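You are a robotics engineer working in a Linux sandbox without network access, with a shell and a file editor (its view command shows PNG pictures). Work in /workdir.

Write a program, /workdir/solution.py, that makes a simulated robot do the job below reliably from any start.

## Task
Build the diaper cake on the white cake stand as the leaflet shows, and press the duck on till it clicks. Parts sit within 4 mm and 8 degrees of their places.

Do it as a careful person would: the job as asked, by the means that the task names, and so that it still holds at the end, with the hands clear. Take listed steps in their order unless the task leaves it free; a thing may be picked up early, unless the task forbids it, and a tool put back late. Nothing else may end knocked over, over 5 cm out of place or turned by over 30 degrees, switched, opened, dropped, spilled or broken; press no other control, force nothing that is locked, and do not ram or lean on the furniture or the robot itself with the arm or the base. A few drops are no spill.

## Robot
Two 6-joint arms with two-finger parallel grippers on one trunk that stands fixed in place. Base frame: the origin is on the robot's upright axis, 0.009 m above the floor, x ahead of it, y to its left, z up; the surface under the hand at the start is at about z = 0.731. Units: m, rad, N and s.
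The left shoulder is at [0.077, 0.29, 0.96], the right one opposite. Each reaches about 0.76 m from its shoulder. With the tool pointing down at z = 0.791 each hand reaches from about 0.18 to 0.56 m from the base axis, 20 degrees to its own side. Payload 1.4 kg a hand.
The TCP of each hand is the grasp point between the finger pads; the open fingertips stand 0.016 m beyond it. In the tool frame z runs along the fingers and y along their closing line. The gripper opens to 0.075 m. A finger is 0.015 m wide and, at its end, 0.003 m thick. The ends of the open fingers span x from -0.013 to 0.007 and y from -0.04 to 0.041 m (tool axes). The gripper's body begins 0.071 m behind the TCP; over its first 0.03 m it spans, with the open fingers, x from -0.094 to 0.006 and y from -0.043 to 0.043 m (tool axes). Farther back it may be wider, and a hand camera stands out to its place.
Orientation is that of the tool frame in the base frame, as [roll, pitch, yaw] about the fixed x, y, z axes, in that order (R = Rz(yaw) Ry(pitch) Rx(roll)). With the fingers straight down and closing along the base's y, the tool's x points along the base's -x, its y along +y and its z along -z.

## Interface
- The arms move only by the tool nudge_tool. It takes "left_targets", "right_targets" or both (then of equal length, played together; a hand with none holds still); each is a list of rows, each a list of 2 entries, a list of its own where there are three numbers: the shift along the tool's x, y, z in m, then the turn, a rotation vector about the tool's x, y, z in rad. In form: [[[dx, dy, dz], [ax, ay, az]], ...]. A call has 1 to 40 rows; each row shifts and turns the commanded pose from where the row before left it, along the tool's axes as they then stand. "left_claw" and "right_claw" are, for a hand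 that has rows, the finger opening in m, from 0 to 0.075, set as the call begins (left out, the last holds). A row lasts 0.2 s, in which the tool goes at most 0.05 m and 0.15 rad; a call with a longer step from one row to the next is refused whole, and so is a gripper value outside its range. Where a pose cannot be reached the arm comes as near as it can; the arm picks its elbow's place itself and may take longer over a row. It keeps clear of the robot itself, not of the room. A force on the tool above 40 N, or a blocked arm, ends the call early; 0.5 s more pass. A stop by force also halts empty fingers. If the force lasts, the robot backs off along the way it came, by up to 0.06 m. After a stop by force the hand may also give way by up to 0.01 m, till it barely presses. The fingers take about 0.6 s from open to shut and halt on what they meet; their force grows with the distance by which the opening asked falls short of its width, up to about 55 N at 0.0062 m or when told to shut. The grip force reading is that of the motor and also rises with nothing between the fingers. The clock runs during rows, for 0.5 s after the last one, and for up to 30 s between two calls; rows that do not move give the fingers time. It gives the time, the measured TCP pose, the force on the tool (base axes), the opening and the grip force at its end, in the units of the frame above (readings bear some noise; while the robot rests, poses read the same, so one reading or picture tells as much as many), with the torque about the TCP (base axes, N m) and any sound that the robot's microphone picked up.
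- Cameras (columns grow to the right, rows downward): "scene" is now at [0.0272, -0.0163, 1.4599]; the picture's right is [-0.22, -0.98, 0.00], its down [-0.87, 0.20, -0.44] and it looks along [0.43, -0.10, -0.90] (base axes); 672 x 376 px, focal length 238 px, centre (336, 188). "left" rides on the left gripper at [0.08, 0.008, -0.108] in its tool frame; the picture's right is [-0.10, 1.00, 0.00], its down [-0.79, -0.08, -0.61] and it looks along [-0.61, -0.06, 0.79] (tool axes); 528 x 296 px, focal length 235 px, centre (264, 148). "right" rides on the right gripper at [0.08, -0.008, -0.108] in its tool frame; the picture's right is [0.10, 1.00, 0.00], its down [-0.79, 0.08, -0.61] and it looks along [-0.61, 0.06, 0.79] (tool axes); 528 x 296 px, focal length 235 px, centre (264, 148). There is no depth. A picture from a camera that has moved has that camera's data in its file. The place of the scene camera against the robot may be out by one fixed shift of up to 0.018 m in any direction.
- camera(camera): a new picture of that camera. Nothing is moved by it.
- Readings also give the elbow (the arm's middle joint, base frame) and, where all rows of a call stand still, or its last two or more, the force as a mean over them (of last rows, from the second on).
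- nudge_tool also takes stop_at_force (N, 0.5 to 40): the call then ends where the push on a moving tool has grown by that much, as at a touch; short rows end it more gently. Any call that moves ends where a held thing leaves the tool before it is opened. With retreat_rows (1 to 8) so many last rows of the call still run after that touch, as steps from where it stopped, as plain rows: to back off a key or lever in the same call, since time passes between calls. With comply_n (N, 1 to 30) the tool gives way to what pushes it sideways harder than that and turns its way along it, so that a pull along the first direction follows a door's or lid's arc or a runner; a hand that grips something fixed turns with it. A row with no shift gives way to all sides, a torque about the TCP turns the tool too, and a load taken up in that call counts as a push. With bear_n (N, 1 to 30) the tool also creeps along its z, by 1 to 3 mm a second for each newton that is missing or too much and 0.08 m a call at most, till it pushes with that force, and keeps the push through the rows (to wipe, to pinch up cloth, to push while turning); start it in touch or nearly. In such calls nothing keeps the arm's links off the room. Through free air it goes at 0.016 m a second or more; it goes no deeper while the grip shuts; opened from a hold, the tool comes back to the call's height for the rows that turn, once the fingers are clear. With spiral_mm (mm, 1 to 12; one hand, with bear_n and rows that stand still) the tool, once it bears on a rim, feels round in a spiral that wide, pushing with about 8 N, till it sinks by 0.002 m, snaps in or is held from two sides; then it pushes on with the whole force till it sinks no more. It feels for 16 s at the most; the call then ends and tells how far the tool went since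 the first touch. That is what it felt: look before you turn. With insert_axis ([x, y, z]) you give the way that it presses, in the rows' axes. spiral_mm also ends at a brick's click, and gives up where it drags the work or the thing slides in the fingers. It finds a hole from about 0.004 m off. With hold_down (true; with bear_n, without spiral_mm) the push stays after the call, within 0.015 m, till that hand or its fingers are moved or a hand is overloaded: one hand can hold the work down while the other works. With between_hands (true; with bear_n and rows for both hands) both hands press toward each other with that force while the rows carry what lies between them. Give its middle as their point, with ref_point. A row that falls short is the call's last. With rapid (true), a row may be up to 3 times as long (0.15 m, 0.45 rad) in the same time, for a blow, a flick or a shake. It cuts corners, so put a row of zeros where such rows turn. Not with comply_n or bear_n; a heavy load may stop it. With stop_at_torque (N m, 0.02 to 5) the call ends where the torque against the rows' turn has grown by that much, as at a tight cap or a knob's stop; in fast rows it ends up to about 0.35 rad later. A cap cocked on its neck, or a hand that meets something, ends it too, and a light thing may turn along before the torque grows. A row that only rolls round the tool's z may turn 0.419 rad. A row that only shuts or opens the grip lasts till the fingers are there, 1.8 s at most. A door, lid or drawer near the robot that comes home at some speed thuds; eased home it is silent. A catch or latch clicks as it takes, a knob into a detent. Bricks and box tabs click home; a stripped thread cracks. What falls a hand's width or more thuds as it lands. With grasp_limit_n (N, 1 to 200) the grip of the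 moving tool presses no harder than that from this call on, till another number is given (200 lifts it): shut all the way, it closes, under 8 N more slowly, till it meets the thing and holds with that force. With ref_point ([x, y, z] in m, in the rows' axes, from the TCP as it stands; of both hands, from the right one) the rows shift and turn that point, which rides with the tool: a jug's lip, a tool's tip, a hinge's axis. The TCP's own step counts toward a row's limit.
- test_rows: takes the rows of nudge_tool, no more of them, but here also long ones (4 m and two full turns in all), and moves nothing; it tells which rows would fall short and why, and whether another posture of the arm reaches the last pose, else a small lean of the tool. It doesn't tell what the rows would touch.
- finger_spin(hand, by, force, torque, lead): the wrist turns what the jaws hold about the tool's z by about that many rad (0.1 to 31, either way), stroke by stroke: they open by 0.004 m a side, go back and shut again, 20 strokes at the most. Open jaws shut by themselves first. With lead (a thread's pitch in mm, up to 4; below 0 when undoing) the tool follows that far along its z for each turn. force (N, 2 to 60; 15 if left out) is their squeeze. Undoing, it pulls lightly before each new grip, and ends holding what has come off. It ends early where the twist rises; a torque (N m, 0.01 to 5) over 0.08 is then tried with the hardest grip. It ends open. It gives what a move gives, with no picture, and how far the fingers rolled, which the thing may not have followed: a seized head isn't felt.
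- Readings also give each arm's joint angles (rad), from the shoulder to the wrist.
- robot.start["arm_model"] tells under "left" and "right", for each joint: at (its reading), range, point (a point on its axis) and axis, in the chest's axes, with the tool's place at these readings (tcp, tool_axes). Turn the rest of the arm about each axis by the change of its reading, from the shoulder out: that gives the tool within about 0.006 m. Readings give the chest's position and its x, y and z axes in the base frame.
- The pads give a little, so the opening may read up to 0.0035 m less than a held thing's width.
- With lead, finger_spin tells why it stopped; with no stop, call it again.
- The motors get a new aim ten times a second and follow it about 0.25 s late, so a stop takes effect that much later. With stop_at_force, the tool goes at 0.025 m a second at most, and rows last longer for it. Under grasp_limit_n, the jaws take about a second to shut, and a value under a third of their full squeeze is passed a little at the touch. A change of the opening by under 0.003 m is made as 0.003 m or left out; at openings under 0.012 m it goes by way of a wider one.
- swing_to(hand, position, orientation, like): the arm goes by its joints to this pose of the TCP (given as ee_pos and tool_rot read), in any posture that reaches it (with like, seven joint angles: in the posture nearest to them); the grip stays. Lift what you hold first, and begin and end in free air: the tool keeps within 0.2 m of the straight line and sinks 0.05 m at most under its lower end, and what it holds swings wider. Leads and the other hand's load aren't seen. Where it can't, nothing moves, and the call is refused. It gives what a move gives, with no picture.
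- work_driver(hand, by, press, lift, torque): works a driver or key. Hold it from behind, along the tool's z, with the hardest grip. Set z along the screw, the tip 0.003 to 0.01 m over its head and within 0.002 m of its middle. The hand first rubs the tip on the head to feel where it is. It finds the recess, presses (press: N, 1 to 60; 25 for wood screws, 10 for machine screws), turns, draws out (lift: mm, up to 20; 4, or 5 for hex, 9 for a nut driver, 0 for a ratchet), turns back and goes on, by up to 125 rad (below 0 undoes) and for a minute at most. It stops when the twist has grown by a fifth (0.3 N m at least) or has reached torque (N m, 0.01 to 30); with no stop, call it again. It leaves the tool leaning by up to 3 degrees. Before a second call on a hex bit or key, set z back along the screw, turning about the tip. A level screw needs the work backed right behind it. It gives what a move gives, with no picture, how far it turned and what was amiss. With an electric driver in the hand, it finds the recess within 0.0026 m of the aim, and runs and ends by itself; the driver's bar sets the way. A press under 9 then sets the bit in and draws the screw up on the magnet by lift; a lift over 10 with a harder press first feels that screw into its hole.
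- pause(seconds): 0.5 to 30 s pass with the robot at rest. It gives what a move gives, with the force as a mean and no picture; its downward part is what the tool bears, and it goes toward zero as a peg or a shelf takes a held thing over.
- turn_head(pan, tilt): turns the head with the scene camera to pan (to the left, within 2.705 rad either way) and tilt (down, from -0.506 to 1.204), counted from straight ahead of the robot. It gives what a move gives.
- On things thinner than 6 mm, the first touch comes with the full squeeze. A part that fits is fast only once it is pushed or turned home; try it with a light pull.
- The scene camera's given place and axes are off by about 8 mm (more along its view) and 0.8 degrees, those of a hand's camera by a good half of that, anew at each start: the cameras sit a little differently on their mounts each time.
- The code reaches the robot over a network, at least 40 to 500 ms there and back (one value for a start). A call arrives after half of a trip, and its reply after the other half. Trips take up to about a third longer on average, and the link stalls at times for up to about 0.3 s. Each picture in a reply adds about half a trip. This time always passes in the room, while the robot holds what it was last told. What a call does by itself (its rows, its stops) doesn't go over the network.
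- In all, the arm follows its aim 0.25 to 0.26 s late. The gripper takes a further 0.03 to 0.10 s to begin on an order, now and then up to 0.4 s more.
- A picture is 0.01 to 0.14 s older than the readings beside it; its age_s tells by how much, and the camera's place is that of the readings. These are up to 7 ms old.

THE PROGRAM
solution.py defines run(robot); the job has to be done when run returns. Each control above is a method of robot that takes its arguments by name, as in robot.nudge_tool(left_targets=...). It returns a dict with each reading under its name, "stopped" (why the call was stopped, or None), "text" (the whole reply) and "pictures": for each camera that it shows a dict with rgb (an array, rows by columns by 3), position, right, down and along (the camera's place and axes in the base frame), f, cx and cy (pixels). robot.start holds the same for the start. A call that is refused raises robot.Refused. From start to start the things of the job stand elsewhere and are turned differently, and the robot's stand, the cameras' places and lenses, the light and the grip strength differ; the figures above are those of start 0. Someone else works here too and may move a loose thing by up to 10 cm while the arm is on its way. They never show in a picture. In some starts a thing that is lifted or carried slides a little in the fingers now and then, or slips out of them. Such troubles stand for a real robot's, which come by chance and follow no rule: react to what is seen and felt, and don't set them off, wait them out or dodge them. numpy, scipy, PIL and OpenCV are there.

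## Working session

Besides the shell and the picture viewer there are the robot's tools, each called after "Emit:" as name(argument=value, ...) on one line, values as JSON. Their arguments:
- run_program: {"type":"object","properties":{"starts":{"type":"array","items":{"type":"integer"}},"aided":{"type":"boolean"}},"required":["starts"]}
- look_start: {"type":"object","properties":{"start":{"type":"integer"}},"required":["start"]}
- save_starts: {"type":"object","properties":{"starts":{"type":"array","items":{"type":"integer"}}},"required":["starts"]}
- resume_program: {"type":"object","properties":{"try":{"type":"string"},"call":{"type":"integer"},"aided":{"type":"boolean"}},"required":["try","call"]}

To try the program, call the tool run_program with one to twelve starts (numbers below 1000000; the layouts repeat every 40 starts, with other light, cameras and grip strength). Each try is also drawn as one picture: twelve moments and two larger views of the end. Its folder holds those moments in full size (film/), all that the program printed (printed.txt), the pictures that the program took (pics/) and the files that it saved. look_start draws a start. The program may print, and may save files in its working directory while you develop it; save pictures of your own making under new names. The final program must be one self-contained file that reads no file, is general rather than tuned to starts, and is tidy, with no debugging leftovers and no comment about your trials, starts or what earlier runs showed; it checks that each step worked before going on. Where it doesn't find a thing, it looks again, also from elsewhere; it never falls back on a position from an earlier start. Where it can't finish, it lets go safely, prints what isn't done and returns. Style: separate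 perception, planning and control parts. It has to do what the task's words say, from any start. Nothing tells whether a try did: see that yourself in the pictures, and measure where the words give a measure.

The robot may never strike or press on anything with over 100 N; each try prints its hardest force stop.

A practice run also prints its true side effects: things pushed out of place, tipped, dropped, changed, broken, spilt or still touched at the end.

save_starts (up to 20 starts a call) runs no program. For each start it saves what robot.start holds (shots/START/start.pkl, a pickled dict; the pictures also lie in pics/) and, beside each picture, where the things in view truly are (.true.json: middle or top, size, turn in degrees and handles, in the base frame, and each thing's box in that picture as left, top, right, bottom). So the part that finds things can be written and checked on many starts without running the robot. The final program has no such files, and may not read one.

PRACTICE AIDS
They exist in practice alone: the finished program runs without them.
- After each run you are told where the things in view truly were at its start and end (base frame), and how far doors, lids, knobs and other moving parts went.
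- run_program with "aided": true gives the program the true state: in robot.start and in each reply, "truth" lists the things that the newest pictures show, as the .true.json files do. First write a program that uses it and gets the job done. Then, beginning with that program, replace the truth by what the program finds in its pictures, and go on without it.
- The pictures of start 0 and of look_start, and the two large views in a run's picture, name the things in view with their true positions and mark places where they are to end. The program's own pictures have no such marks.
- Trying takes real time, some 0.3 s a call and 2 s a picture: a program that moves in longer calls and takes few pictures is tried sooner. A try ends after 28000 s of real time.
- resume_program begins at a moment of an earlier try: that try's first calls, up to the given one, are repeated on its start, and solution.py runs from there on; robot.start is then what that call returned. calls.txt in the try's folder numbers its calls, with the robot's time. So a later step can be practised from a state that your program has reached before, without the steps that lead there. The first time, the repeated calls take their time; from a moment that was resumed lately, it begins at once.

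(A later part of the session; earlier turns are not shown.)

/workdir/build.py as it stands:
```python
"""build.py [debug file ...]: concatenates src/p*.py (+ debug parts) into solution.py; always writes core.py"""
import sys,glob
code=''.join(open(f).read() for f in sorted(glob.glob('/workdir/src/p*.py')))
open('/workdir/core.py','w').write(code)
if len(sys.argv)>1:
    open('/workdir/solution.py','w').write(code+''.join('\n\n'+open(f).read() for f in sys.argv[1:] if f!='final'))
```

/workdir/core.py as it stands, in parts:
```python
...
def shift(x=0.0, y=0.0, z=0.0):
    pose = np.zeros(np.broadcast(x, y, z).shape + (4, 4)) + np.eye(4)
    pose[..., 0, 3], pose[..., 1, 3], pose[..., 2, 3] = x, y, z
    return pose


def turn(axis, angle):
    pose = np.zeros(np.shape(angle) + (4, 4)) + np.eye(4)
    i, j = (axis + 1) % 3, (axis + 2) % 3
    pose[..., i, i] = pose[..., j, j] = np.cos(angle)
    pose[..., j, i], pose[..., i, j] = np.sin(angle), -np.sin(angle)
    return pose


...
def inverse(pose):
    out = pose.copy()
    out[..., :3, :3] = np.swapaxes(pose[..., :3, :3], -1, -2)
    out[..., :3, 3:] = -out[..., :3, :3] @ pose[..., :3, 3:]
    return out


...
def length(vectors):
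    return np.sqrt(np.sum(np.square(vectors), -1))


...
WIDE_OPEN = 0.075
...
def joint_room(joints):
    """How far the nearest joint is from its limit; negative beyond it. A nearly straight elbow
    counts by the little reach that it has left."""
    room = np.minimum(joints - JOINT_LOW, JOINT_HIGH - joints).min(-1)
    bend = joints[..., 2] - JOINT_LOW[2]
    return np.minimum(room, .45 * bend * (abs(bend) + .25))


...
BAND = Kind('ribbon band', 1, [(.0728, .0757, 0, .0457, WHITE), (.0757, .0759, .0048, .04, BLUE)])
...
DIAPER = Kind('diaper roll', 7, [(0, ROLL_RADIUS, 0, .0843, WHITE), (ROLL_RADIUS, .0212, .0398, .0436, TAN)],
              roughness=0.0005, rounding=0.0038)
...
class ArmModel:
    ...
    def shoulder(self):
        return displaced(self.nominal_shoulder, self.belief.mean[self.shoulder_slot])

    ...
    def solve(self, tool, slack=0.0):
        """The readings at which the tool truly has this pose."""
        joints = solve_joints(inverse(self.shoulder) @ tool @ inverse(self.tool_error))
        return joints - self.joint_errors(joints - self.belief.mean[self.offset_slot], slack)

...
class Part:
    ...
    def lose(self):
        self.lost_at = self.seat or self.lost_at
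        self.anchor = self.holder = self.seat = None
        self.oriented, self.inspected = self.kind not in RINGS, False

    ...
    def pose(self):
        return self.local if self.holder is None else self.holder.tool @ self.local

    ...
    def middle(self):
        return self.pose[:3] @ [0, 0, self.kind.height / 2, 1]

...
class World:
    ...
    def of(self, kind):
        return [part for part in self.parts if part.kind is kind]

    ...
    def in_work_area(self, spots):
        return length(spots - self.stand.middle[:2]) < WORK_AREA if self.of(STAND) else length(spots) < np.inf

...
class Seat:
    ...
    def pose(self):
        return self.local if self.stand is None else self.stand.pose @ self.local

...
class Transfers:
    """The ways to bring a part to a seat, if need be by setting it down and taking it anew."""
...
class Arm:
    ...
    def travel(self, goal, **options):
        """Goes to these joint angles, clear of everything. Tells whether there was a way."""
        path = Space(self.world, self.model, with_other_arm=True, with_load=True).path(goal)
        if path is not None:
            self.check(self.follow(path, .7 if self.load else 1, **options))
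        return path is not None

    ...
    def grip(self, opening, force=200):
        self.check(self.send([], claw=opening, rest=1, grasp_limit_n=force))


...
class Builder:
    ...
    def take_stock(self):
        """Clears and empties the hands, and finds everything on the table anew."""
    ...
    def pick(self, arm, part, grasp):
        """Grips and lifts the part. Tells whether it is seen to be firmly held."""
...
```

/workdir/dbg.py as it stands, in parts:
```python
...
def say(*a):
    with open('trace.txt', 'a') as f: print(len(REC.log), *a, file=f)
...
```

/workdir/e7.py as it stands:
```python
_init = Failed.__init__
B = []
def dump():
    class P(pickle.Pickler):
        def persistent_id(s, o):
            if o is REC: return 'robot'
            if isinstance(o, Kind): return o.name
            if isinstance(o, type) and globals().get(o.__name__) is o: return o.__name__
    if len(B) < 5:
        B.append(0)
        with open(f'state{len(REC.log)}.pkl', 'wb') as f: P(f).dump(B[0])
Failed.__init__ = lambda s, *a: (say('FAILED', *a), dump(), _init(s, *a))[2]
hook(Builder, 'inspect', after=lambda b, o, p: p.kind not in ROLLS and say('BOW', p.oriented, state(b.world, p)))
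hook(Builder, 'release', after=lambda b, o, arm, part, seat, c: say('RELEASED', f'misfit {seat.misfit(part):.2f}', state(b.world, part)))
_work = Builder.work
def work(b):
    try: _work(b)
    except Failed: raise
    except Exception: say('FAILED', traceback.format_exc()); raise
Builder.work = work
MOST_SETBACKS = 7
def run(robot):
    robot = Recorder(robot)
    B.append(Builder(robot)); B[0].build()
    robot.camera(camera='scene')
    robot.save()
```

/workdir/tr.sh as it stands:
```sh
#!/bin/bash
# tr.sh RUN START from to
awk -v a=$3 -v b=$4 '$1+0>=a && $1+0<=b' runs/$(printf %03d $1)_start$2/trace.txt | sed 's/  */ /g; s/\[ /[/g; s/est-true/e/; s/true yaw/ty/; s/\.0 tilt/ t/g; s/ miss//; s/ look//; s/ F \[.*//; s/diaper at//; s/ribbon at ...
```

```bash
cd /workdir && cat > e14.py <<'EOF'
_choose = Builder.choose_seats
def choose(b):
    Builder.choose_seats = _choose; w = b.world; rng = np.random.default_rng()
    for k in range(3):
        rolls = [p for p in w.of(DIAPER) if p.pose[2, 2] > .9]
        T = [Transfers(w, p) for p in rolls]; t = min(T, key=lambda t: t.take[:, 2].min()); p = t.part
        ai, wi = np.unravel_index(t.take[:, 2].argmin(), t.take[:, 2].shape); arm = list(b.arms.values())[ai]
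        b.pick(arm, p, t.grip.tools[2, wi])
        clear = np.minimum(w.room.free - .07, np.min([length(w.room.spots - q.middle[:2]) - q.kind.radius for q in w.parts if q is not p], 0))
        spots = w.room.spots[(clear > .06) & w.in_work_area(w.room.spots) & (length(w.room.spots - arm.model.shoulder[:2, 3]) > .35)]
        for _ in range(300):
            s = spots[rng.integers(len(spots))]
            q = arm.model.solve(shift(*s, .05) @ turn(Z, rng.uniform(0, 6.28)) @ turn(Y, .8) @ turn(Z, rng.uniform(0, 6.28)) @ inverse(p.local))
            if joint_room(q) > .1 and arm.travel(q): break
        p.lose(); arm.grip(WIDE_OPEN); b.take_stock()
    say('SCATTERED', [(p.middle.round(2).tolist(), round(p.pose[2, 2], 1)) for p in w.of(DIAPER) if p.pose[2, 2] < .9], len(w.missing))
    _choose(b)
    b.seats = {k: b.seats[k] for k in (BAND, DIAPER)}
Builder.choose_seats = choose
Builder.press_duck = lambda b: None
MOST_SETBACKS = 9
EOF
python build.py dbg.py e7.py e14.py
```

```text
(no output)
```

Emit:
run_program(starts=[1042,1043,1045,1046,1048,1049,1051,1052], aided=true)

```text
start 1042: the program ran to its end; ended at 1186 s after 561 calls; force stops 0; side effects: none; picture: runs/051_start1042/film.png
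truly, at the start (base frame, m): cake stand middle [0.537, -0.124, 0.852], turned -98.0 degrees; ribbon band middle [0.672, 0.168, 0.769], turned -37.0 degrees; cake tier middle [0.5, -0.376, 0.768], turned -120.0 degrees; diaper roll middle [0.519, 0.045, 0.789], turned 26.0 degrees; diaper roll middle [0.397, 0.013, 0.789], turned 48.0 degrees; diaper roll middle [0.314, -0.105, 0.789], turned -141.0 degrees; diaper roll middle [0.41, 0.13, 0.789], turned -107.0 degrees; diaper roll middle [0.535, 0.239, 0.789], turned -149.0 degrees; diaper roll middle [0.706, 0.005, 0.789], turned -58.0 degrees; diaper roll middle [0.478, 0.307, 0.789], turned -95.0 degrees; terry roll middle [0.513, -0.565, 0.789], turned -12.0 degrees; terry roll middle [0.318, -0.285, 0.789], turned 165.0 degrees; terry roll middle [0.375, -0.148, 0.789], turned 176.0 degrees; terry roll middle [0.247, -0.497, 0.789], turned -2.0 degrees; duck topper middle [0.351, -0.394, 0.763], turned 90.0 degrees
truly, at the end (base frame, m): cake stand middle [0.537, -0.124, 0.852], turned -98.0 degrees; ribbon band middle [0.539, -0.122, 0.785], turned 138.0 degrees; cake tier middle [0.5, -0.376, 0.768], turned -120.0 degrees; diaper roll middle [0.582, -0.105, 0.81], turned -14.0 degrees; diaper roll middle [0.507, -0.085, 0.81], turned -84.0 degrees; diaper roll middle [0.549, -0.077, 0.81], turned 72.0 degrees; diaper roll middle [0.58, -0.146, 0.81], turned -94.0 degrees; diaper roll middle [0.486, -0.122, 0.81], turned 31.0 degrees; diaper roll middle [0.546, -0.172, 0.81], turned -38.0 degrees; diaper roll middle [0.505, -0.161, 0.81], turned -151.0 degrees; terry roll middle [0.376, -0.031, 0.789], turned 67.0 degrees; terry roll middle [0.318, -0.285, 0.789], turned 165.0 degrees; terry roll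 middle [0.375, -0.148, 0.789], turned 176.0 degrees; terry roll middle [0.247, -0.497, 0.789], turned -2.0 degrees; duck topper middle [0.351, -0.394, 0.763], turned 90.0 degrees
Not done: cake tier: 1 of 1 not in place; terry roll: 4 of 4 not in place; duck topper: 1 of 1 not in place; the duck has not clicked

start 1043: the program ran to its end; ended at 346 s after 122 calls; force stops 0; side effects: none; picture: runs/051_start1043/film.png
truly, at the start (base frame, m): cake stand middle [0.443, 0.014, 0.836], turned -77.0 degrees; ribbon band middle [0.469, 0.233, 0.754], turned 94.0 degrees; cake tier middle [0.574, -0.163, 0.753], turned -88.0 degrees; diaper roll middle [0.615, 0.086, 0.773], turned 37.0 degrees; diaper roll middle [0.288, 0.048, 0.773], turned 80.0 degrees; diaper roll middle [0.322, -0.083, 0.773], turned 107.0 degrees; diaper roll middle [0.295, 0.329, 0.773], turned -12.0 degrees; diaper roll middle [0.255, 0.219, 0.773], turned -97.0 degrees; diaper roll middle [0.382, 0.364, 0.773], turned -125.0 degrees; diaper roll middle [0.201, 0.338, 0.773], turned -162.0 degrees; terry roll middle [0.625, -0.317, 0.773], turned -175.0 degrees; terry roll middle [0.392, -0.285, 0.773], turned -165.0 degrees; terry roll middle [0.423, -0.457, 0.773], turned -68.0 degrees; terry roll middle [0.443, -0.355, 0.773], turned -132.0 degrees; duck topper middle [0.538, -0.335, 0.747], turned 60.0 degrees
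truly, at the end (base frame, m): cake stand middle [0.443, 0.014, 0.836], turned -77.0 degrees; ribbon band middle [0.469, 0.233, 0.754], turned 94.0 degrees; cake tier middle [0.573, -0.163, 0.753], turned -88.0 degrees; diaper roll middle [0.615, 0.086, 0.773], turned 37.0 degrees; diaper roll middle [0.605, 0.04, 0.751], turned 99.0 degrees; diaper roll middle [0.435, 0.394, 0.751], turned -6.0 degrees; diaper roll middle [0.295, 0.329, 0.773], turned -12.0 degrees; diaper roll middle [0.255, 0.219, 0.773], turned -97.0 degrees; diaper roll middle [0.378, 0.361, 0.773], turned -132.0 degrees; diaper roll middle [0.201, 0.338, 0.773], turned -162.0 degrees; terry roll middle [0.625, -0.317, 0.773], turned -175.0 degrees; terry roll middle [0.392, -0.285, 0.773], turned -165.0 degrees; terry roll middle [0.423, -0.457, 0.773], turned -68.0 degrees; terry roll middle [0.443, -0.355, 0.773], turned -132.0 degrees; duck topper middle [0.538, -0.335, 0.747], turned 60.0 degrees; wide purple spool middle [0.196, 0.638, 0.765], turned 13.0 degrees
Setback: the diaper roll is no longer where it was
Setback: the diaper roll is no longer where it was
Setback: the diaper roll is no longer where it was
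Setback: the diaper roll is no longer where it was
Setback: the diaper roll is no longer where it was
Setback: the diaper roll is no longer where it was
Setback: the diaper roll is no longer where it was
Setback: the diaper roll is no longer where it was
Setback: the diaper roll is no longer where it was
Not done: ribbon band: 1 of 1 not in place; diaper roll: 7 of 7 not in place; cake tier: 1 of 1 not in place; terry roll: 4 of 4 not in place; duck topper: 1 of 1 not in place; the duck has not clicked

start 1045: the program ran to its end; ended at 892 s after 499 calls; force stops 0; side effects: none; picture: runs/051_start1045/film.png
truly, at the start (base frame, m): cake stand middle [0.507, 0.084, 0.843], turned -84.0 degrees; ribbon band middle [0.577, 0.336, 0.761], turned 5.0 degrees; cake tier middle [0.659, -0.145, 0.76], turned 159.0 degrees; diaper roll middle [0.438, 0.248, 0.78], turned -80.0 degrees; diaper roll middle [0.358, 0.043, 0.78], turned 176.0 degrees; diaper roll middle [0.532, 0.466, 0.78], turned -163.0 degrees; diaper roll middle [0.325, 0.188, 0.78], turned -169.0 degrees; diaper roll middle [0.354, 0.321, 0.78], turned 81.0 degrees; diaper roll middle [0.316, 0.456, 0.78], turned -109.0 degrees; diaper roll middle [0.39, 0.508, 0.78], turned -26.0 degrees; terry roll middle [0.668, 0.046, 0.78], turned 24.0 degrees; terry roll middle [0.389, -0.162, 0.78], turned 39.0 degrees; terry roll middle [0.514, -0.291, 0.78], turned 51.0 degrees; terry roll middle [0.35, 0.118, 0.78], turned -25.0 degrees; duck topper middle [0.5, -0.15, 0.754], turned -62.0 degrees
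truly, at the end (base frame, m): cake stand middle [0.507, 0.084, 0.843], turned -84.0 degrees; ribbon band middle [0.51, 0.083, 0.777], turned 71.0 degrees; cake tier middle [0.659, -0.145, 0.76], turned 159.0 degrees; diaper roll middle [0.465, 0.055, 0.801], turned -76.0 degrees; diaper roll middle [0.491, 0.129, 0.801], turned -158.0 degrees; diaper roll middle [0.504, 0.034, 0.801], turned -163.0 degrees; diaper roll middle [0.543, 0.05, 0.801], turned 145.0 degrees; diaper roll middle [0.558, 0.09, 0.801], turned -56.0 degrees; diaper roll middle [0.459, 0.097, 0.801], turned 121.0 degrees; diaper roll middle [0.533, 0.127, 0.801], turned -39.0 degrees; terry roll middle [0.668, 0.046, 0.78], turned 24.0 degrees; terry roll middle [0.389, -0.162, 0.78], turned 39.0 degrees; terry roll middle [0.514, -0.291, 0.78], turned 51.0 degrees; terry roll middle [0.35, 0.118, 0.78], turned -25.0 degrees; duck topper middle [0.5, -0.15, 0.754], turned -62.0 degrees; wide purple spool middle [0.338, 0.733, 0.772], turned 6.0 degrees
Not done: cake tier: 1 of 1 not in place; terry roll: 4 of 4 not in place; duck topper: 1 of 1 not in place; the duck has not clicked

start 1046: the program ran to its end; ended at 1355 s after 513 calls; force stops 0; side effects: none; picture: runs/051_start1046/film.png
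truly, at the start (base frame, m): cake stand middle [0.447, -0.168, 0.85], turned -96.0 degrees; ribbon band middle [0.575, 0.131, 0.768], turned -98.0 degrees; cake tier middle [0.607, -0.347, 0.767], turned 175.0 degrees; diaper roll middle [0.321, 0.0, 0.787], turned -155.0 degrees; diaper roll middle [0.517, 0.341, 0.787], turned 40.0 degrees; diaper roll middle [0.295, -0.131, 0.787], turned 55.0 degrees; diaper roll middle [0.463, 0.002, 0.787], turned 138.0 degrees; diaper roll middle [0.596, -0.014, 0.787], turned 1.0 degrees; diaper roll middle [0.328, 0.19, 0.787], turned 89.0 degrees; diaper roll middle [0.408, 0.263, 0.787], turned -121.0 degrees; terry roll middle [0.236, -0.226, 0.787], turned 85.0 degrees; terry roll middle [0.386, 0.074, 0.787], turned -139.0 degrees; terry roll middle [0.393, -0.332, 0.787], turned 167.0 degrees; terry roll middle [0.44, -0.499, 0.787], turned 10.0 degrees; duck topper middle [0.207, -0.49, 0.761], turned 17.0 degrees
truly, at the end (base frame, m): cake stand middle [0.447, -0.168, 0.85], turned -96.0 degrees; ribbon band middle [0.448, -0.167, 0.784], turned 138.0 degrees; cake tier middle [0.607, -0.347, 0.767], turned 175.0 degrees; diaper roll middle [0.425, -0.3, 0.765], turned -126.0 degrees; diaper roll middle [0.462, 0.297, 0.765], turned 46.0 degrees; diaper roll middle [0.295, -0.131, 0.787], turned 55.0 degrees; diaper roll middle [0.494, -0.149, 0.808], turned 46.0 degrees; diaper roll middle [0.596, -0.014, 0.787], turned 1.0 degrees; diaper roll middle [0.328, 0.19, 0.787], turned 89.0 degrees; diaper roll middle [0.408, 0.263, 0.787], turned -121.0 degrees; terry roll middle [0.236, -0.226, 0.787], turned 85.0 degrees; terry roll middle [0.386, 0.074, 0.787], turned -139.0 degrees; terry roll middle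 [0.392, -0.332, 0.787], turned 168.0 degrees; terry roll middle [0.44, -0.499, 0.787], turned 10.0 degrees; duck topper middle [0.207, -0.49, 0.761], turned 17.0 degrees; wide purple spool middle [0.442, 0.53, 0.779], turned -11.0 degrees
Setback: the diaper roll is no longer where it was
Setback: the ribbon band is no longer where it was
Setback: the diaper roll is no longer where it was
Setback: the diaper roll is no longer where it was
Setback: the diaper roll is no longer where it was
Setback: the diaper roll is no longer where it was
Setback: the diaper roll is no longer where it was
Setback: the diaper roll is no longer where it was
Setback: the diaper roll is no longer where it was
Not done: diaper roll: 6 of 7 not in place; cake tier: 1 of 1 not in place; terry roll: 4 of 4 not in place; duck topper: 1 of 1 not in place; the duck has not clicked

start 1048: the program ran to its end; ended at 694 s after 299 calls; force stops 0; side effects: none; picture: runs/051_start1048/film.png
truly, at the start (base frame, m): cake stand middle [0.541, -0.095, 0.85], turned -94.0 degrees; ribbon band middle [0.648, 0.274, 0.768], turned -8.0 degrees; cake tier middle [0.614, -0.328, 0.767], turned -141.0 degrees; diaper roll middle [0.431, 0.111, 0.788], turned 167.0 degrees; diaper roll middle [0.451, 0.234, 0.788], turned 154.0 degrees; diaper roll middle [0.347, 0.292, 0.788], turned 35.0 degrees; diaper roll middle [0.658, 0.079, 0.788], turned -52.0 degrees; diaper roll middle [0.317, 0.015, 0.788], turned 25.0 degrees; diaper roll middle [0.361, 0.12, 0.788], turned 48.0 degrees; diaper roll middle [0.502, 0.306, 0.788], turned -23.0 degrees; terry roll middle [0.436, -0.327, 0.788], turned 90.0 degrees; terry roll middle [0.248, -0.395, 0.788], turned -17.0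 degrees; terry roll middle [0.325, -0.477, 0.788], turned -178.0 degrees; terry roll middle [0.36, -0.259, 0.788], turned 171.0 degrees; duck topper middle [0.497, -0.479, 0.762], turned 54.0 degrees; wide purple spool middle [0.509, 0.572, 0.78], turned -10.0 degrees
truly, at the end (base frame, m): cake stand middle [0.541, -0.095, 0.85], turned -94.0 degrees; ribbon band middle [0.544, -0.095, 0.784], turned 76.0 degrees; cake tier middle [0.614, -0.328, 0.767], turned -141.0 degrees; diaper roll middle [0.384, 0.036, 0.766], turned 103.0 degrees; diaper roll middle [0.562, -0.051, 0.809], turned 87.0 degrees; diaper roll middle [0.579, -0.125, 0.809], turned 31.0 degrees; diaper roll middle [0.588, -0.083, 0.809], turned -98.0 degrees; diaper roll middle [0.317, 0.015, 0.788], turned 25.0 degrees; diaper roll middle [0.361, 0.12, 0.788], turned 48.0 degrees; diaper roll middle [0.538, 0.09, 0.766], turned -41.0 degrees; terry roll middle [0.436, -0.327, 0.788], turned 90.0 degrees; terry roll middle [0.248, -0.395, 0.788], turned -17.0 degrees; terry roll middle [0.325, -0.477, 0.788], turned -178.0 degrees; terry roll middle [0.36, -0.259, 0.788], turned 171.0 degrees; duck topper middle [0.497, -0.479, 0.762], turned 54.0 degrees; wide purple spool middle [0.509, 0.572, 0.78], turned -10.0 degrees
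Setback: the diaper roll is no longer where it was
Setback: the diaper roll is no longer where it was
Setback: the diaper roll is no longer where it was
Setback: the diaper roll is no longer where it was
Setback: the diaper roll is no longer where it was
Setback: the diaper roll is no longer where it was
Setback: the diaper roll is no longer where it was
Setback: the diaper roll is no longer where it was
Setback: the diaper roll is no longer where it was
Not done: diaper roll: 4 of 7 not in place; cake tier: 1 of 1 not in place; terry roll: 4 of 4 not in place; duck topper: 1 of 1 not in place; the duck has not clicked

start 1049: the program ran to its end; ended at 219 s after 98 calls; force stops 0; side effects: none; picture: runs/051_start1049/film.png
truly, at the start (base frame, m): cake stand middle [0.508, -0.153, 0.835], turned -12.0 degrees; ribbon band middle [0.652, 0.057, 0.753], turned -88.0 degrees; cake tier middle [0.586, -0.387, 0.752], turned -9.0 degrees; diaper roll middle [0.677, -0.268, 0.772], turned -156.0 degrees; diaper roll middle [0.584, 0.263, 0.772], turned -33.0 degrees; diaper roll middle [0.487, 0.301, 0.772], turned 23.0 degrees; diaper roll middle [0.368, -0.045, 0.772], turned -121.0 degrees; diaper roll middle [0.502, 0.154, 0.772], turned 154.0 degrees; diaper roll middle [0.432, 0.091, 0.772], turned -67.0 degrees; diaper roll middle [0.587, 0.354, 0.772], turned 14.0 degrees; terry roll middle [0.476, -0.371, 0.772], turned -96.0 degrees; terry roll middle [0.394, -0.306, 0.772], turned -72.0 degrees; terry roll middle [0.325, -0.399, 0.772], turned -43.0 degrees; terry roll middle [0.479, -0.001, 0.772], turned 171.0 degrees; duck topper middle [0.387, -0.502, 0.747], turned -148.0 degrees; wide purple spool middle [0.537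, 0.519, 0.764], turned -9.0 degrees
truly, at the end (base frame, m): cake stand middle [0.508, -0.153, 0.835], turned -12.0 degrees; ribbon band middle [0.652, 0.057, 0.753], turned -88.0 degrees; cake tier middle [0.586, -0.387, 0.752], turned -9.0 degrees; diaper roll middle [0.677, -0.268, 0.772], turned -156.0 degrees; diaper roll middle [0.584, 0.263, 0.772], turned -33.0 degrees; diaper roll middle [0.487, 0.301, 0.772], turned 23.0 degrees; diaper roll middle [0.468, 0.145, 0.751], turned -42.0 degrees; diaper roll middle [0.61, 0.212, 0.751], turned 124.0 degrees; diaper roll middle [0.431, 0.091, 0.773], turned -68.0 degrees; diaper roll middle [0.587, 0.354, 0.772], turned 14.0 degrees; terry roll middle [0.476, -0.371, 0.772], turned -96.0 degrees; terry roll middle [0.394, -0.306, 0.772], turned -72.0 degrees; terry roll middle [0.325, -0.399, 0.772], turned -43.0 degrees; terry roll middle [0.479, -0.001, 0.772], turned 171.0 degrees; duck topper middle [0.387, -0.502, 0.747], turned -148.0 degrees
Setback: the diaper roll is no longer where it was
Setback: the diaper roll is no longer where it was
Setback: the diaper roll is no longer where it was
Setback: the diaper roll is no longer where it was
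Setback: the diaper roll is no longer where it was
Setback: the diaper roll is no longer where it was
Setback: the diaper roll is no longer where it was
Setback: the diaper roll is no longer where it was
Setback: the diaper roll is no longer where it was
Not done: ribbon band: 1 of 1 not in place; diaper roll: 7 of 7 not in place; cake tier: 1 of 1 not in place; terry roll: 4 of 4 not in place; duck topper: 1 of 1 not in place; the duck has not clicked

start 1051: the program ran to its end; ended at 847 s after 445 calls; force stops 0; side effects: none; picture: runs/051_start1051/film.png
truly, at the start (base frame, m): cake stand middle [0.575, -0.056, 0.853], turned 92.0 degrees; ribbon band middle [0.607, 0.211, 0.77], turned -90.0 degrees; cake tier middle [0.678, -0.27, 0.769], turned -32.0 degrees; diaper roll middle [0.569, 0.344, 0.79], turned -58.0 degrees; diaper roll middle [0.399, -0.015, 0.79], turned -166.0 degrees; diaper roll middle [0.371, 0.359, 0.79], turned 90.0 degrees; diaper roll middle [0.406, 0.058, 0.79], turned -62.0 degrees; diaper roll middle [0.483, 0.093, 0.79], turned -51.0 degrees; diaper roll middle [0.472, 0.225, 0.79], turned -56.0 degrees; diaper roll middle [0.38, 0.132, 0.79], turned -101.0 degrees; terry roll middle [0.389, -0.257, 0.79], turned -25.0 degrees; terry roll middle [0.411, -0.161, 0.79], turned -99.0 degrees; terry roll middle [0.484, -0.301, 0.79], turned 170.0 degrees; terry roll middle [0.462, -0.38, 0.79], turned -160.0 degrees; duck topper middle [0.575, -0.426, 0.764], turned 54.0 degrees; wide purple spool middle [0.442, 0.639, 0.782], turned 0.0 degrees
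truly, at the end (base frame, m): cake stand middle [0.575, -0.056, 0.853], turned 92.0 degrees; ribbon band middle [0.577, -0.054, 0.786], turned 141.0 degrees; cake tier middle [0.678, -0.27, 0.769], turned -32.0 degrees; diaper roll middle [0.62, -0.032, 0.811], turned -91.0 degrees; diaper roll middle [0.543, -0.018, 0.811], turned 96.0 degrees; diaper roll middle [0.584, -0.007, 0.811], turned 84.0 degrees; diaper roll middle [0.546, -0.095, 0.811], turned 75.0 degrees; diaper roll middle [0.62, -0.076, 0.811], turned -33.0 degrees; diaper roll middle [0.526, -0.058, 0.811], turned -120.0 degrees; diaper roll middle [0.588, -0.104, 0.811], turned -113.0 degrees; terry roll middle [0.389, -0.257, 0.79], turned -25.0 degrees; terry roll middle [0.411, -0.161, 0.79], turned -99.0 degrees; terry roll middle [0.484, -0.301, 0.79], turned 170.0 degrees; terry roll middle [0.462, -0.38, 0.79], turned -160.0 degrees; duck topper middle [0.575, -0.426, 0.764], turned 54.0 degrees; wide purple spool middle [0.442, 0.639, 0.782], turned 0.0 degrees
Not done: cake tier: 1 of 1 not in place; terry roll: 4 of 4 not in place; duck topper: 1 of 1 not in place; the duck has not clicked

start 1052: the program ran to its end; ended at 1113 s after 576 calls; force stops 0; side effects: none; picture: runs/051_start1052/film.png
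truly, at the start (base frame, m): cake stand middle [0.439, -0.117, 0.843], turned -103.0 degrees; ribbon band middle [0.562, 0.15, 0.761], turned -119.0 degrees; cake tier middle [0.518, -0.363, 0.76], turned -82.0 degrees; diaper roll middle [0.249, -0.258, 0.78], turned 38.0 degrees; diaper roll middle [0.506, 0.408, 0.78], turned 62.0 degrees; diaper roll middle [0.382, 0.042, 0.78], turned 176.0 degrees; diaper roll middle [0.373, 0.162, 0.78], turned 14.0 degrees; diaper roll middle [0.307, 0.098, 0.78], turned -175.0 degrees; diaper roll middle [0.69, 0.282, 0.78], turned -19.0 degrees; diaper roll middle [0.534, 0.309, 0.78], turned 156.0 degrees; terry roll middle [0.637, -0.02, 0.78], turned 173.0 degrees; terry roll middle [0.602, -0.081, 0.78], turned -77.0 degrees; terry roll middle [0.358, -0.302, 0.78], turned -153.0 degrees; terry roll middle [0.266, -0.427, 0.78], turned 5.0 degrees; duck topper middle [0.409, -0.508, 0.755], turned 16.0 degrees; wide purple spool middle [0.499, 0.569, 0.772], turned -13.0 degrees
truly, at the end (base frame, m): cake stand middle [0.439, -0.117, 0.843], turned -103.0 degrees; ribbon band middle [0.44, -0.115, 0.777], turned 146.0 degrees; cake tier middle [0.518, -0.363, 0.76], turned -82.0 degrees; diaper roll middle [0.449, -0.068, 0.801], turned 68.0 degrees; diaper roll middle [0.484, -0.135, 0.801], turned 99.0 degrees; diaper roll middle [0.411, -0.157, 0.801], turned -44.0 degrees; diaper roll middle [0.408, -0.078, 0.801], turned -31.0 degrees; diaper roll middle [0.391, -0.121, 0.801], turned 177.0 degrees; diaper roll middle [0.483, -0.093, 0.801], turned -104.0 degrees; diaper roll middle [0.453, -0.165, 0.801], turned 152.0 degrees; terry roll middle [0.637, -0.02, 0.78], turned 173.0 degrees; terry roll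 middle [0.602, -0.081, 0.78], turned -77.0 degrees; terry roll middle [0.358, -0.302, 0.78], turned -153.0 degrees; terry roll middle [0.266, -0.427, 0.78], turned 5.0 degrees; duck topper middle [0.409, -0.508, 0.755], turned 16.0 degrees; wide purple spool middle [0.499, 0.569, 0.772], turned -13.0 degrees
Not done: cake tier: 1 of 1 not in place; terry roll: 4 of 4 not in place; duck topper: 1 of 1 not in place; the duck has not clicked
```

```bash
cd /workdir && for d in $(ls -d runs/05[1-9]_*); do echo == $d; grep -E "SCATT|FAILED|DRAW|!!" $d/trace.txt | sed 's/np.float64//g' | cut -c1-150; done
```

```text
== runs/051_start1042
94 SCATTERED [([0.61, -0.55, 0.02], (0.0)), ([0.59, 0.36, 0.02], (0.0)), ([0.46, 0.14, 0.02], (0.0))] 0
== runs/051_start1043
67 FAILED the diaper roll is no longer where it was
76 FAILED the diaper roll is no longer where it was
82 FAILED the diaper roll is no longer where it was
88 FAILED the diaper roll is no longer where it was
100 FAILED the diaper roll is no longer where it was
105 FAILED the diaper roll is no longer where it was
110 FAILED the diaper roll is no longer where it was
115 FAILED the diaper roll is no longer where it was
120 FAILED the diaper roll is no longer where it was
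== runs/051_start1045
74 SCATTERED [([0.63, -0.31, 0.02], (0.0)), ([0.44, 0.34, 0.02], (0.0))] 0
== runs/051_start1046
125 FAILED the diaper roll is no longer where it was
164 FAILED the ribbon band is no longer where it was
289 FAILED the diaper roll is no longer where it was
326 FAILED the diaper roll is no longer where it was
363 FAILED the diaper roll is no longer where it was
400 FAILED the diaper roll is no longer where it was
437 FAILED the diaper roll is no longer where it was
474 FAILED the diaper roll is no longer where it was
511 FAILED the diaper roll is no longer where it was
== runs/051_start1048
62 FAILED the diaper roll is no longer where it was
190 FAILED the diaper roll is no longer where it was
195 FAILED the diaper roll is no longer where it was
200 FAILED the diaper roll is no longer where it was
205 FAILED the diaper roll is no longer where it was
246 FAILED the diaper roll is no longer where it was
287 FAILED the diaper roll is no longer where it was
292 FAILED the diaper roll is no longer where it was
297 FAILED the diaper roll is no longer where it was
== runs/051_start1049
64 FAILED the diaper roll is no longer where it was
68 FAILED the diaper roll is no longer where it was
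72 FAILED the diaper roll is no longer where it was
76 FAILED the diaper roll is no longer where it was
80 FAILED the diaper roll is no longer where it was
84 FAILED the diaper roll is no longer where it was
88 FAILED the diaper roll is no longer where it was
92 FAILED the diaper roll is no longer where it was
96 FAILED the diaper roll is no longer where it was
== runs/051_start1051
77 SCATTERED [([0.5, -0.2, 0.02], (0.0)), ([0.53, 0.27, 0.02], (0.0))] 0
== runs/051_start1052
88 SCATTERED [([0.6, -0.16, 0.02], (0.0)), ([0.47, 0.26, 0.02], (0.0)), ([0.36, 0.11, 0.02], (0.0))] 0
```

```bash
cd /workdir && ls && wc -l src/*.py && ./tr.sh 51 1049 55 75
```

```text
aim.py
bow.pkl
bow2.pkl
bowdata.py
bowdata2.py
build.py
bw.pkl
core.py
dbg.py
det4.pkl
det7.pkl
duckdata.py
e1.py
e10.py
e11.py
e12.py
e13.py
e14.py
e2.py
e3.py
e4.py
e5.py
e6.py
e7.py
e8.py
e9.py
ed.py
final_v1.py
final_v2.py
lg.py
lib1.py
mock.py
mont.py
mounts.pkl
old
ov.py
pc.py
pics
replay.py
runs
score.py
shots
solution.py
src
src_v1
src_v2
src_v3
src_v4
src_v5
src_v6
start0
t_14.py
t_97.py
t_97b.py
t_b62.py
t_body.py
t_body2.py
t_body3.py
t_bow.py
t_bow0.py
t_bow2.py
t_bow3.py
t_bow4.py
t_bow5.py
t_bow6.py
t_bw.py
t_c42.py
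t_cal.py
t_col.py
t_col2.py
t_det.py
t_det2.py
t_det3.py
t_det4.py
t_det5.py
t_det6.py
t_det7.py
t_dg.py
t_dim.py
t_dist.py
t_duck.py
t_duck2.py
t_dv.py
t_dy.py
t_el.py
t_est.py
t_ev.py
t_ev2.py
t_ex.py
t_far.py
t_far2.py
t_fl.py
t_fl2.py
t_fork.py
t_forkr.py
t_fr.py
t_fr2.py
t_h.py
t_j.py
t_jam.py
t_k.py
t_lag.py
t_last.py
t_ld.py
t_ly.py
t_ly2.py
t_mv.py
t_oor.py
t_oor2.py
t_p.py
t_pb.py
t_plan.py
t_pr.py
t_pth.py
t_push.py
t_r2.py
t_r30.py
t_res.py
t_ring.py
t_ring2.py
t_rk.py
t_sc.py
t_seat.py
t_sl.py
t_slot.py
t_sp.py
t_st.py
t_stuck.py
t_take.py
t_take2.py
tab2.py
tools.py
tr.sh
tt.py
v
vis1.py
x1.py
zd.py
zz.py
   262 src/p0_model.py
   585 src/p1_see.py
   379 src/p2_world.py
   548 src/p3_plan.py
   214 src/p4_control.py
   492 src/p5_job.py
  2480 total
55 grip (0, 15) 0.0387 9.7
56 glide [-0.9 1.5 -4.7] z 106
57 left all 663 0.97 part 134 0.98  [-142.8 109.1 68. ] yaw -2 tilt 0.8 e [-0.8 0.1 -1. ] ty -121 t 1
59 grip (0.075,) 0.0749 0.0
61 scene all 704 0.97 
61 scene all 0 0.00 
61 PICK left diaper roll [486. 305. 42.] pitch 30 q [0. 0.5 2. 0.1 0. 0.1] t=86 cpu=6
63 scene all 646 0.95 part 33 1.00  [-25.2 455.1 42.1] yaw 37 tilt 0.0 e [-4.2 1.1 0.1] ty 23 t 0
64 left all 480 0.81 part 80 1.00  [-24.6 455.4 42.1] yaw 37 tilt 0.0 e [-3.6 1.4 0.1] ty 23 t 0
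64 GONE [('diaper roll', [0.45, 0.16, 0.04], [0.91, 9257.16, 0.42, 0.56])]
64 FAILED the diaper roll is no longer where it was
66 scene all 702 0.97 part 49 1.00  [-24.7 455.4 42.1] yaw 37 tilt 0.0 e [-3.7 1.4 0.1] ty 23 t 0
66 scene all 0 0.00 
68 right all 458 0.91 part 38 0.97  [-24.7 455.4 42.1] yaw 37 tilt 0.0 e [-3.7 1.4 0.1] ty 23 t 0
68 GONE [('diaper roll', [0.45, 0.16, 0.04], [0.71, 3641.89, 0.41, 0.59])]
68 FAILED the diaper roll is no longer where it was
70 scene all 700 0.96 part 49 1.00  [-24.7 455.4 42.1] yaw 37 tilt 0.0 e [-3.7 1.4 0.1] ty 23 t 0
70 scene all 0 0.00 
72 right all 448 0.91 part 39 0.97  [-24.7 455.4 42.1] yaw 37 tilt 0.0 e [-3.7 1.4 0.1] ty 23 t 0
72 GONE [('diaper roll', [0.45, 0.16, 0.04], [0.72, 3802.6, 0.41, 0.59])]
72 FAILED the diaper roll is no longer where it was
74 scene all 697 0.97 part 49 1.00  [-24.7 455.5 42.1] yaw 37 tilt 0.0 e [-3.7 1.5 0.1] ty 23 t 0
74 scene all 0 0.00 
```

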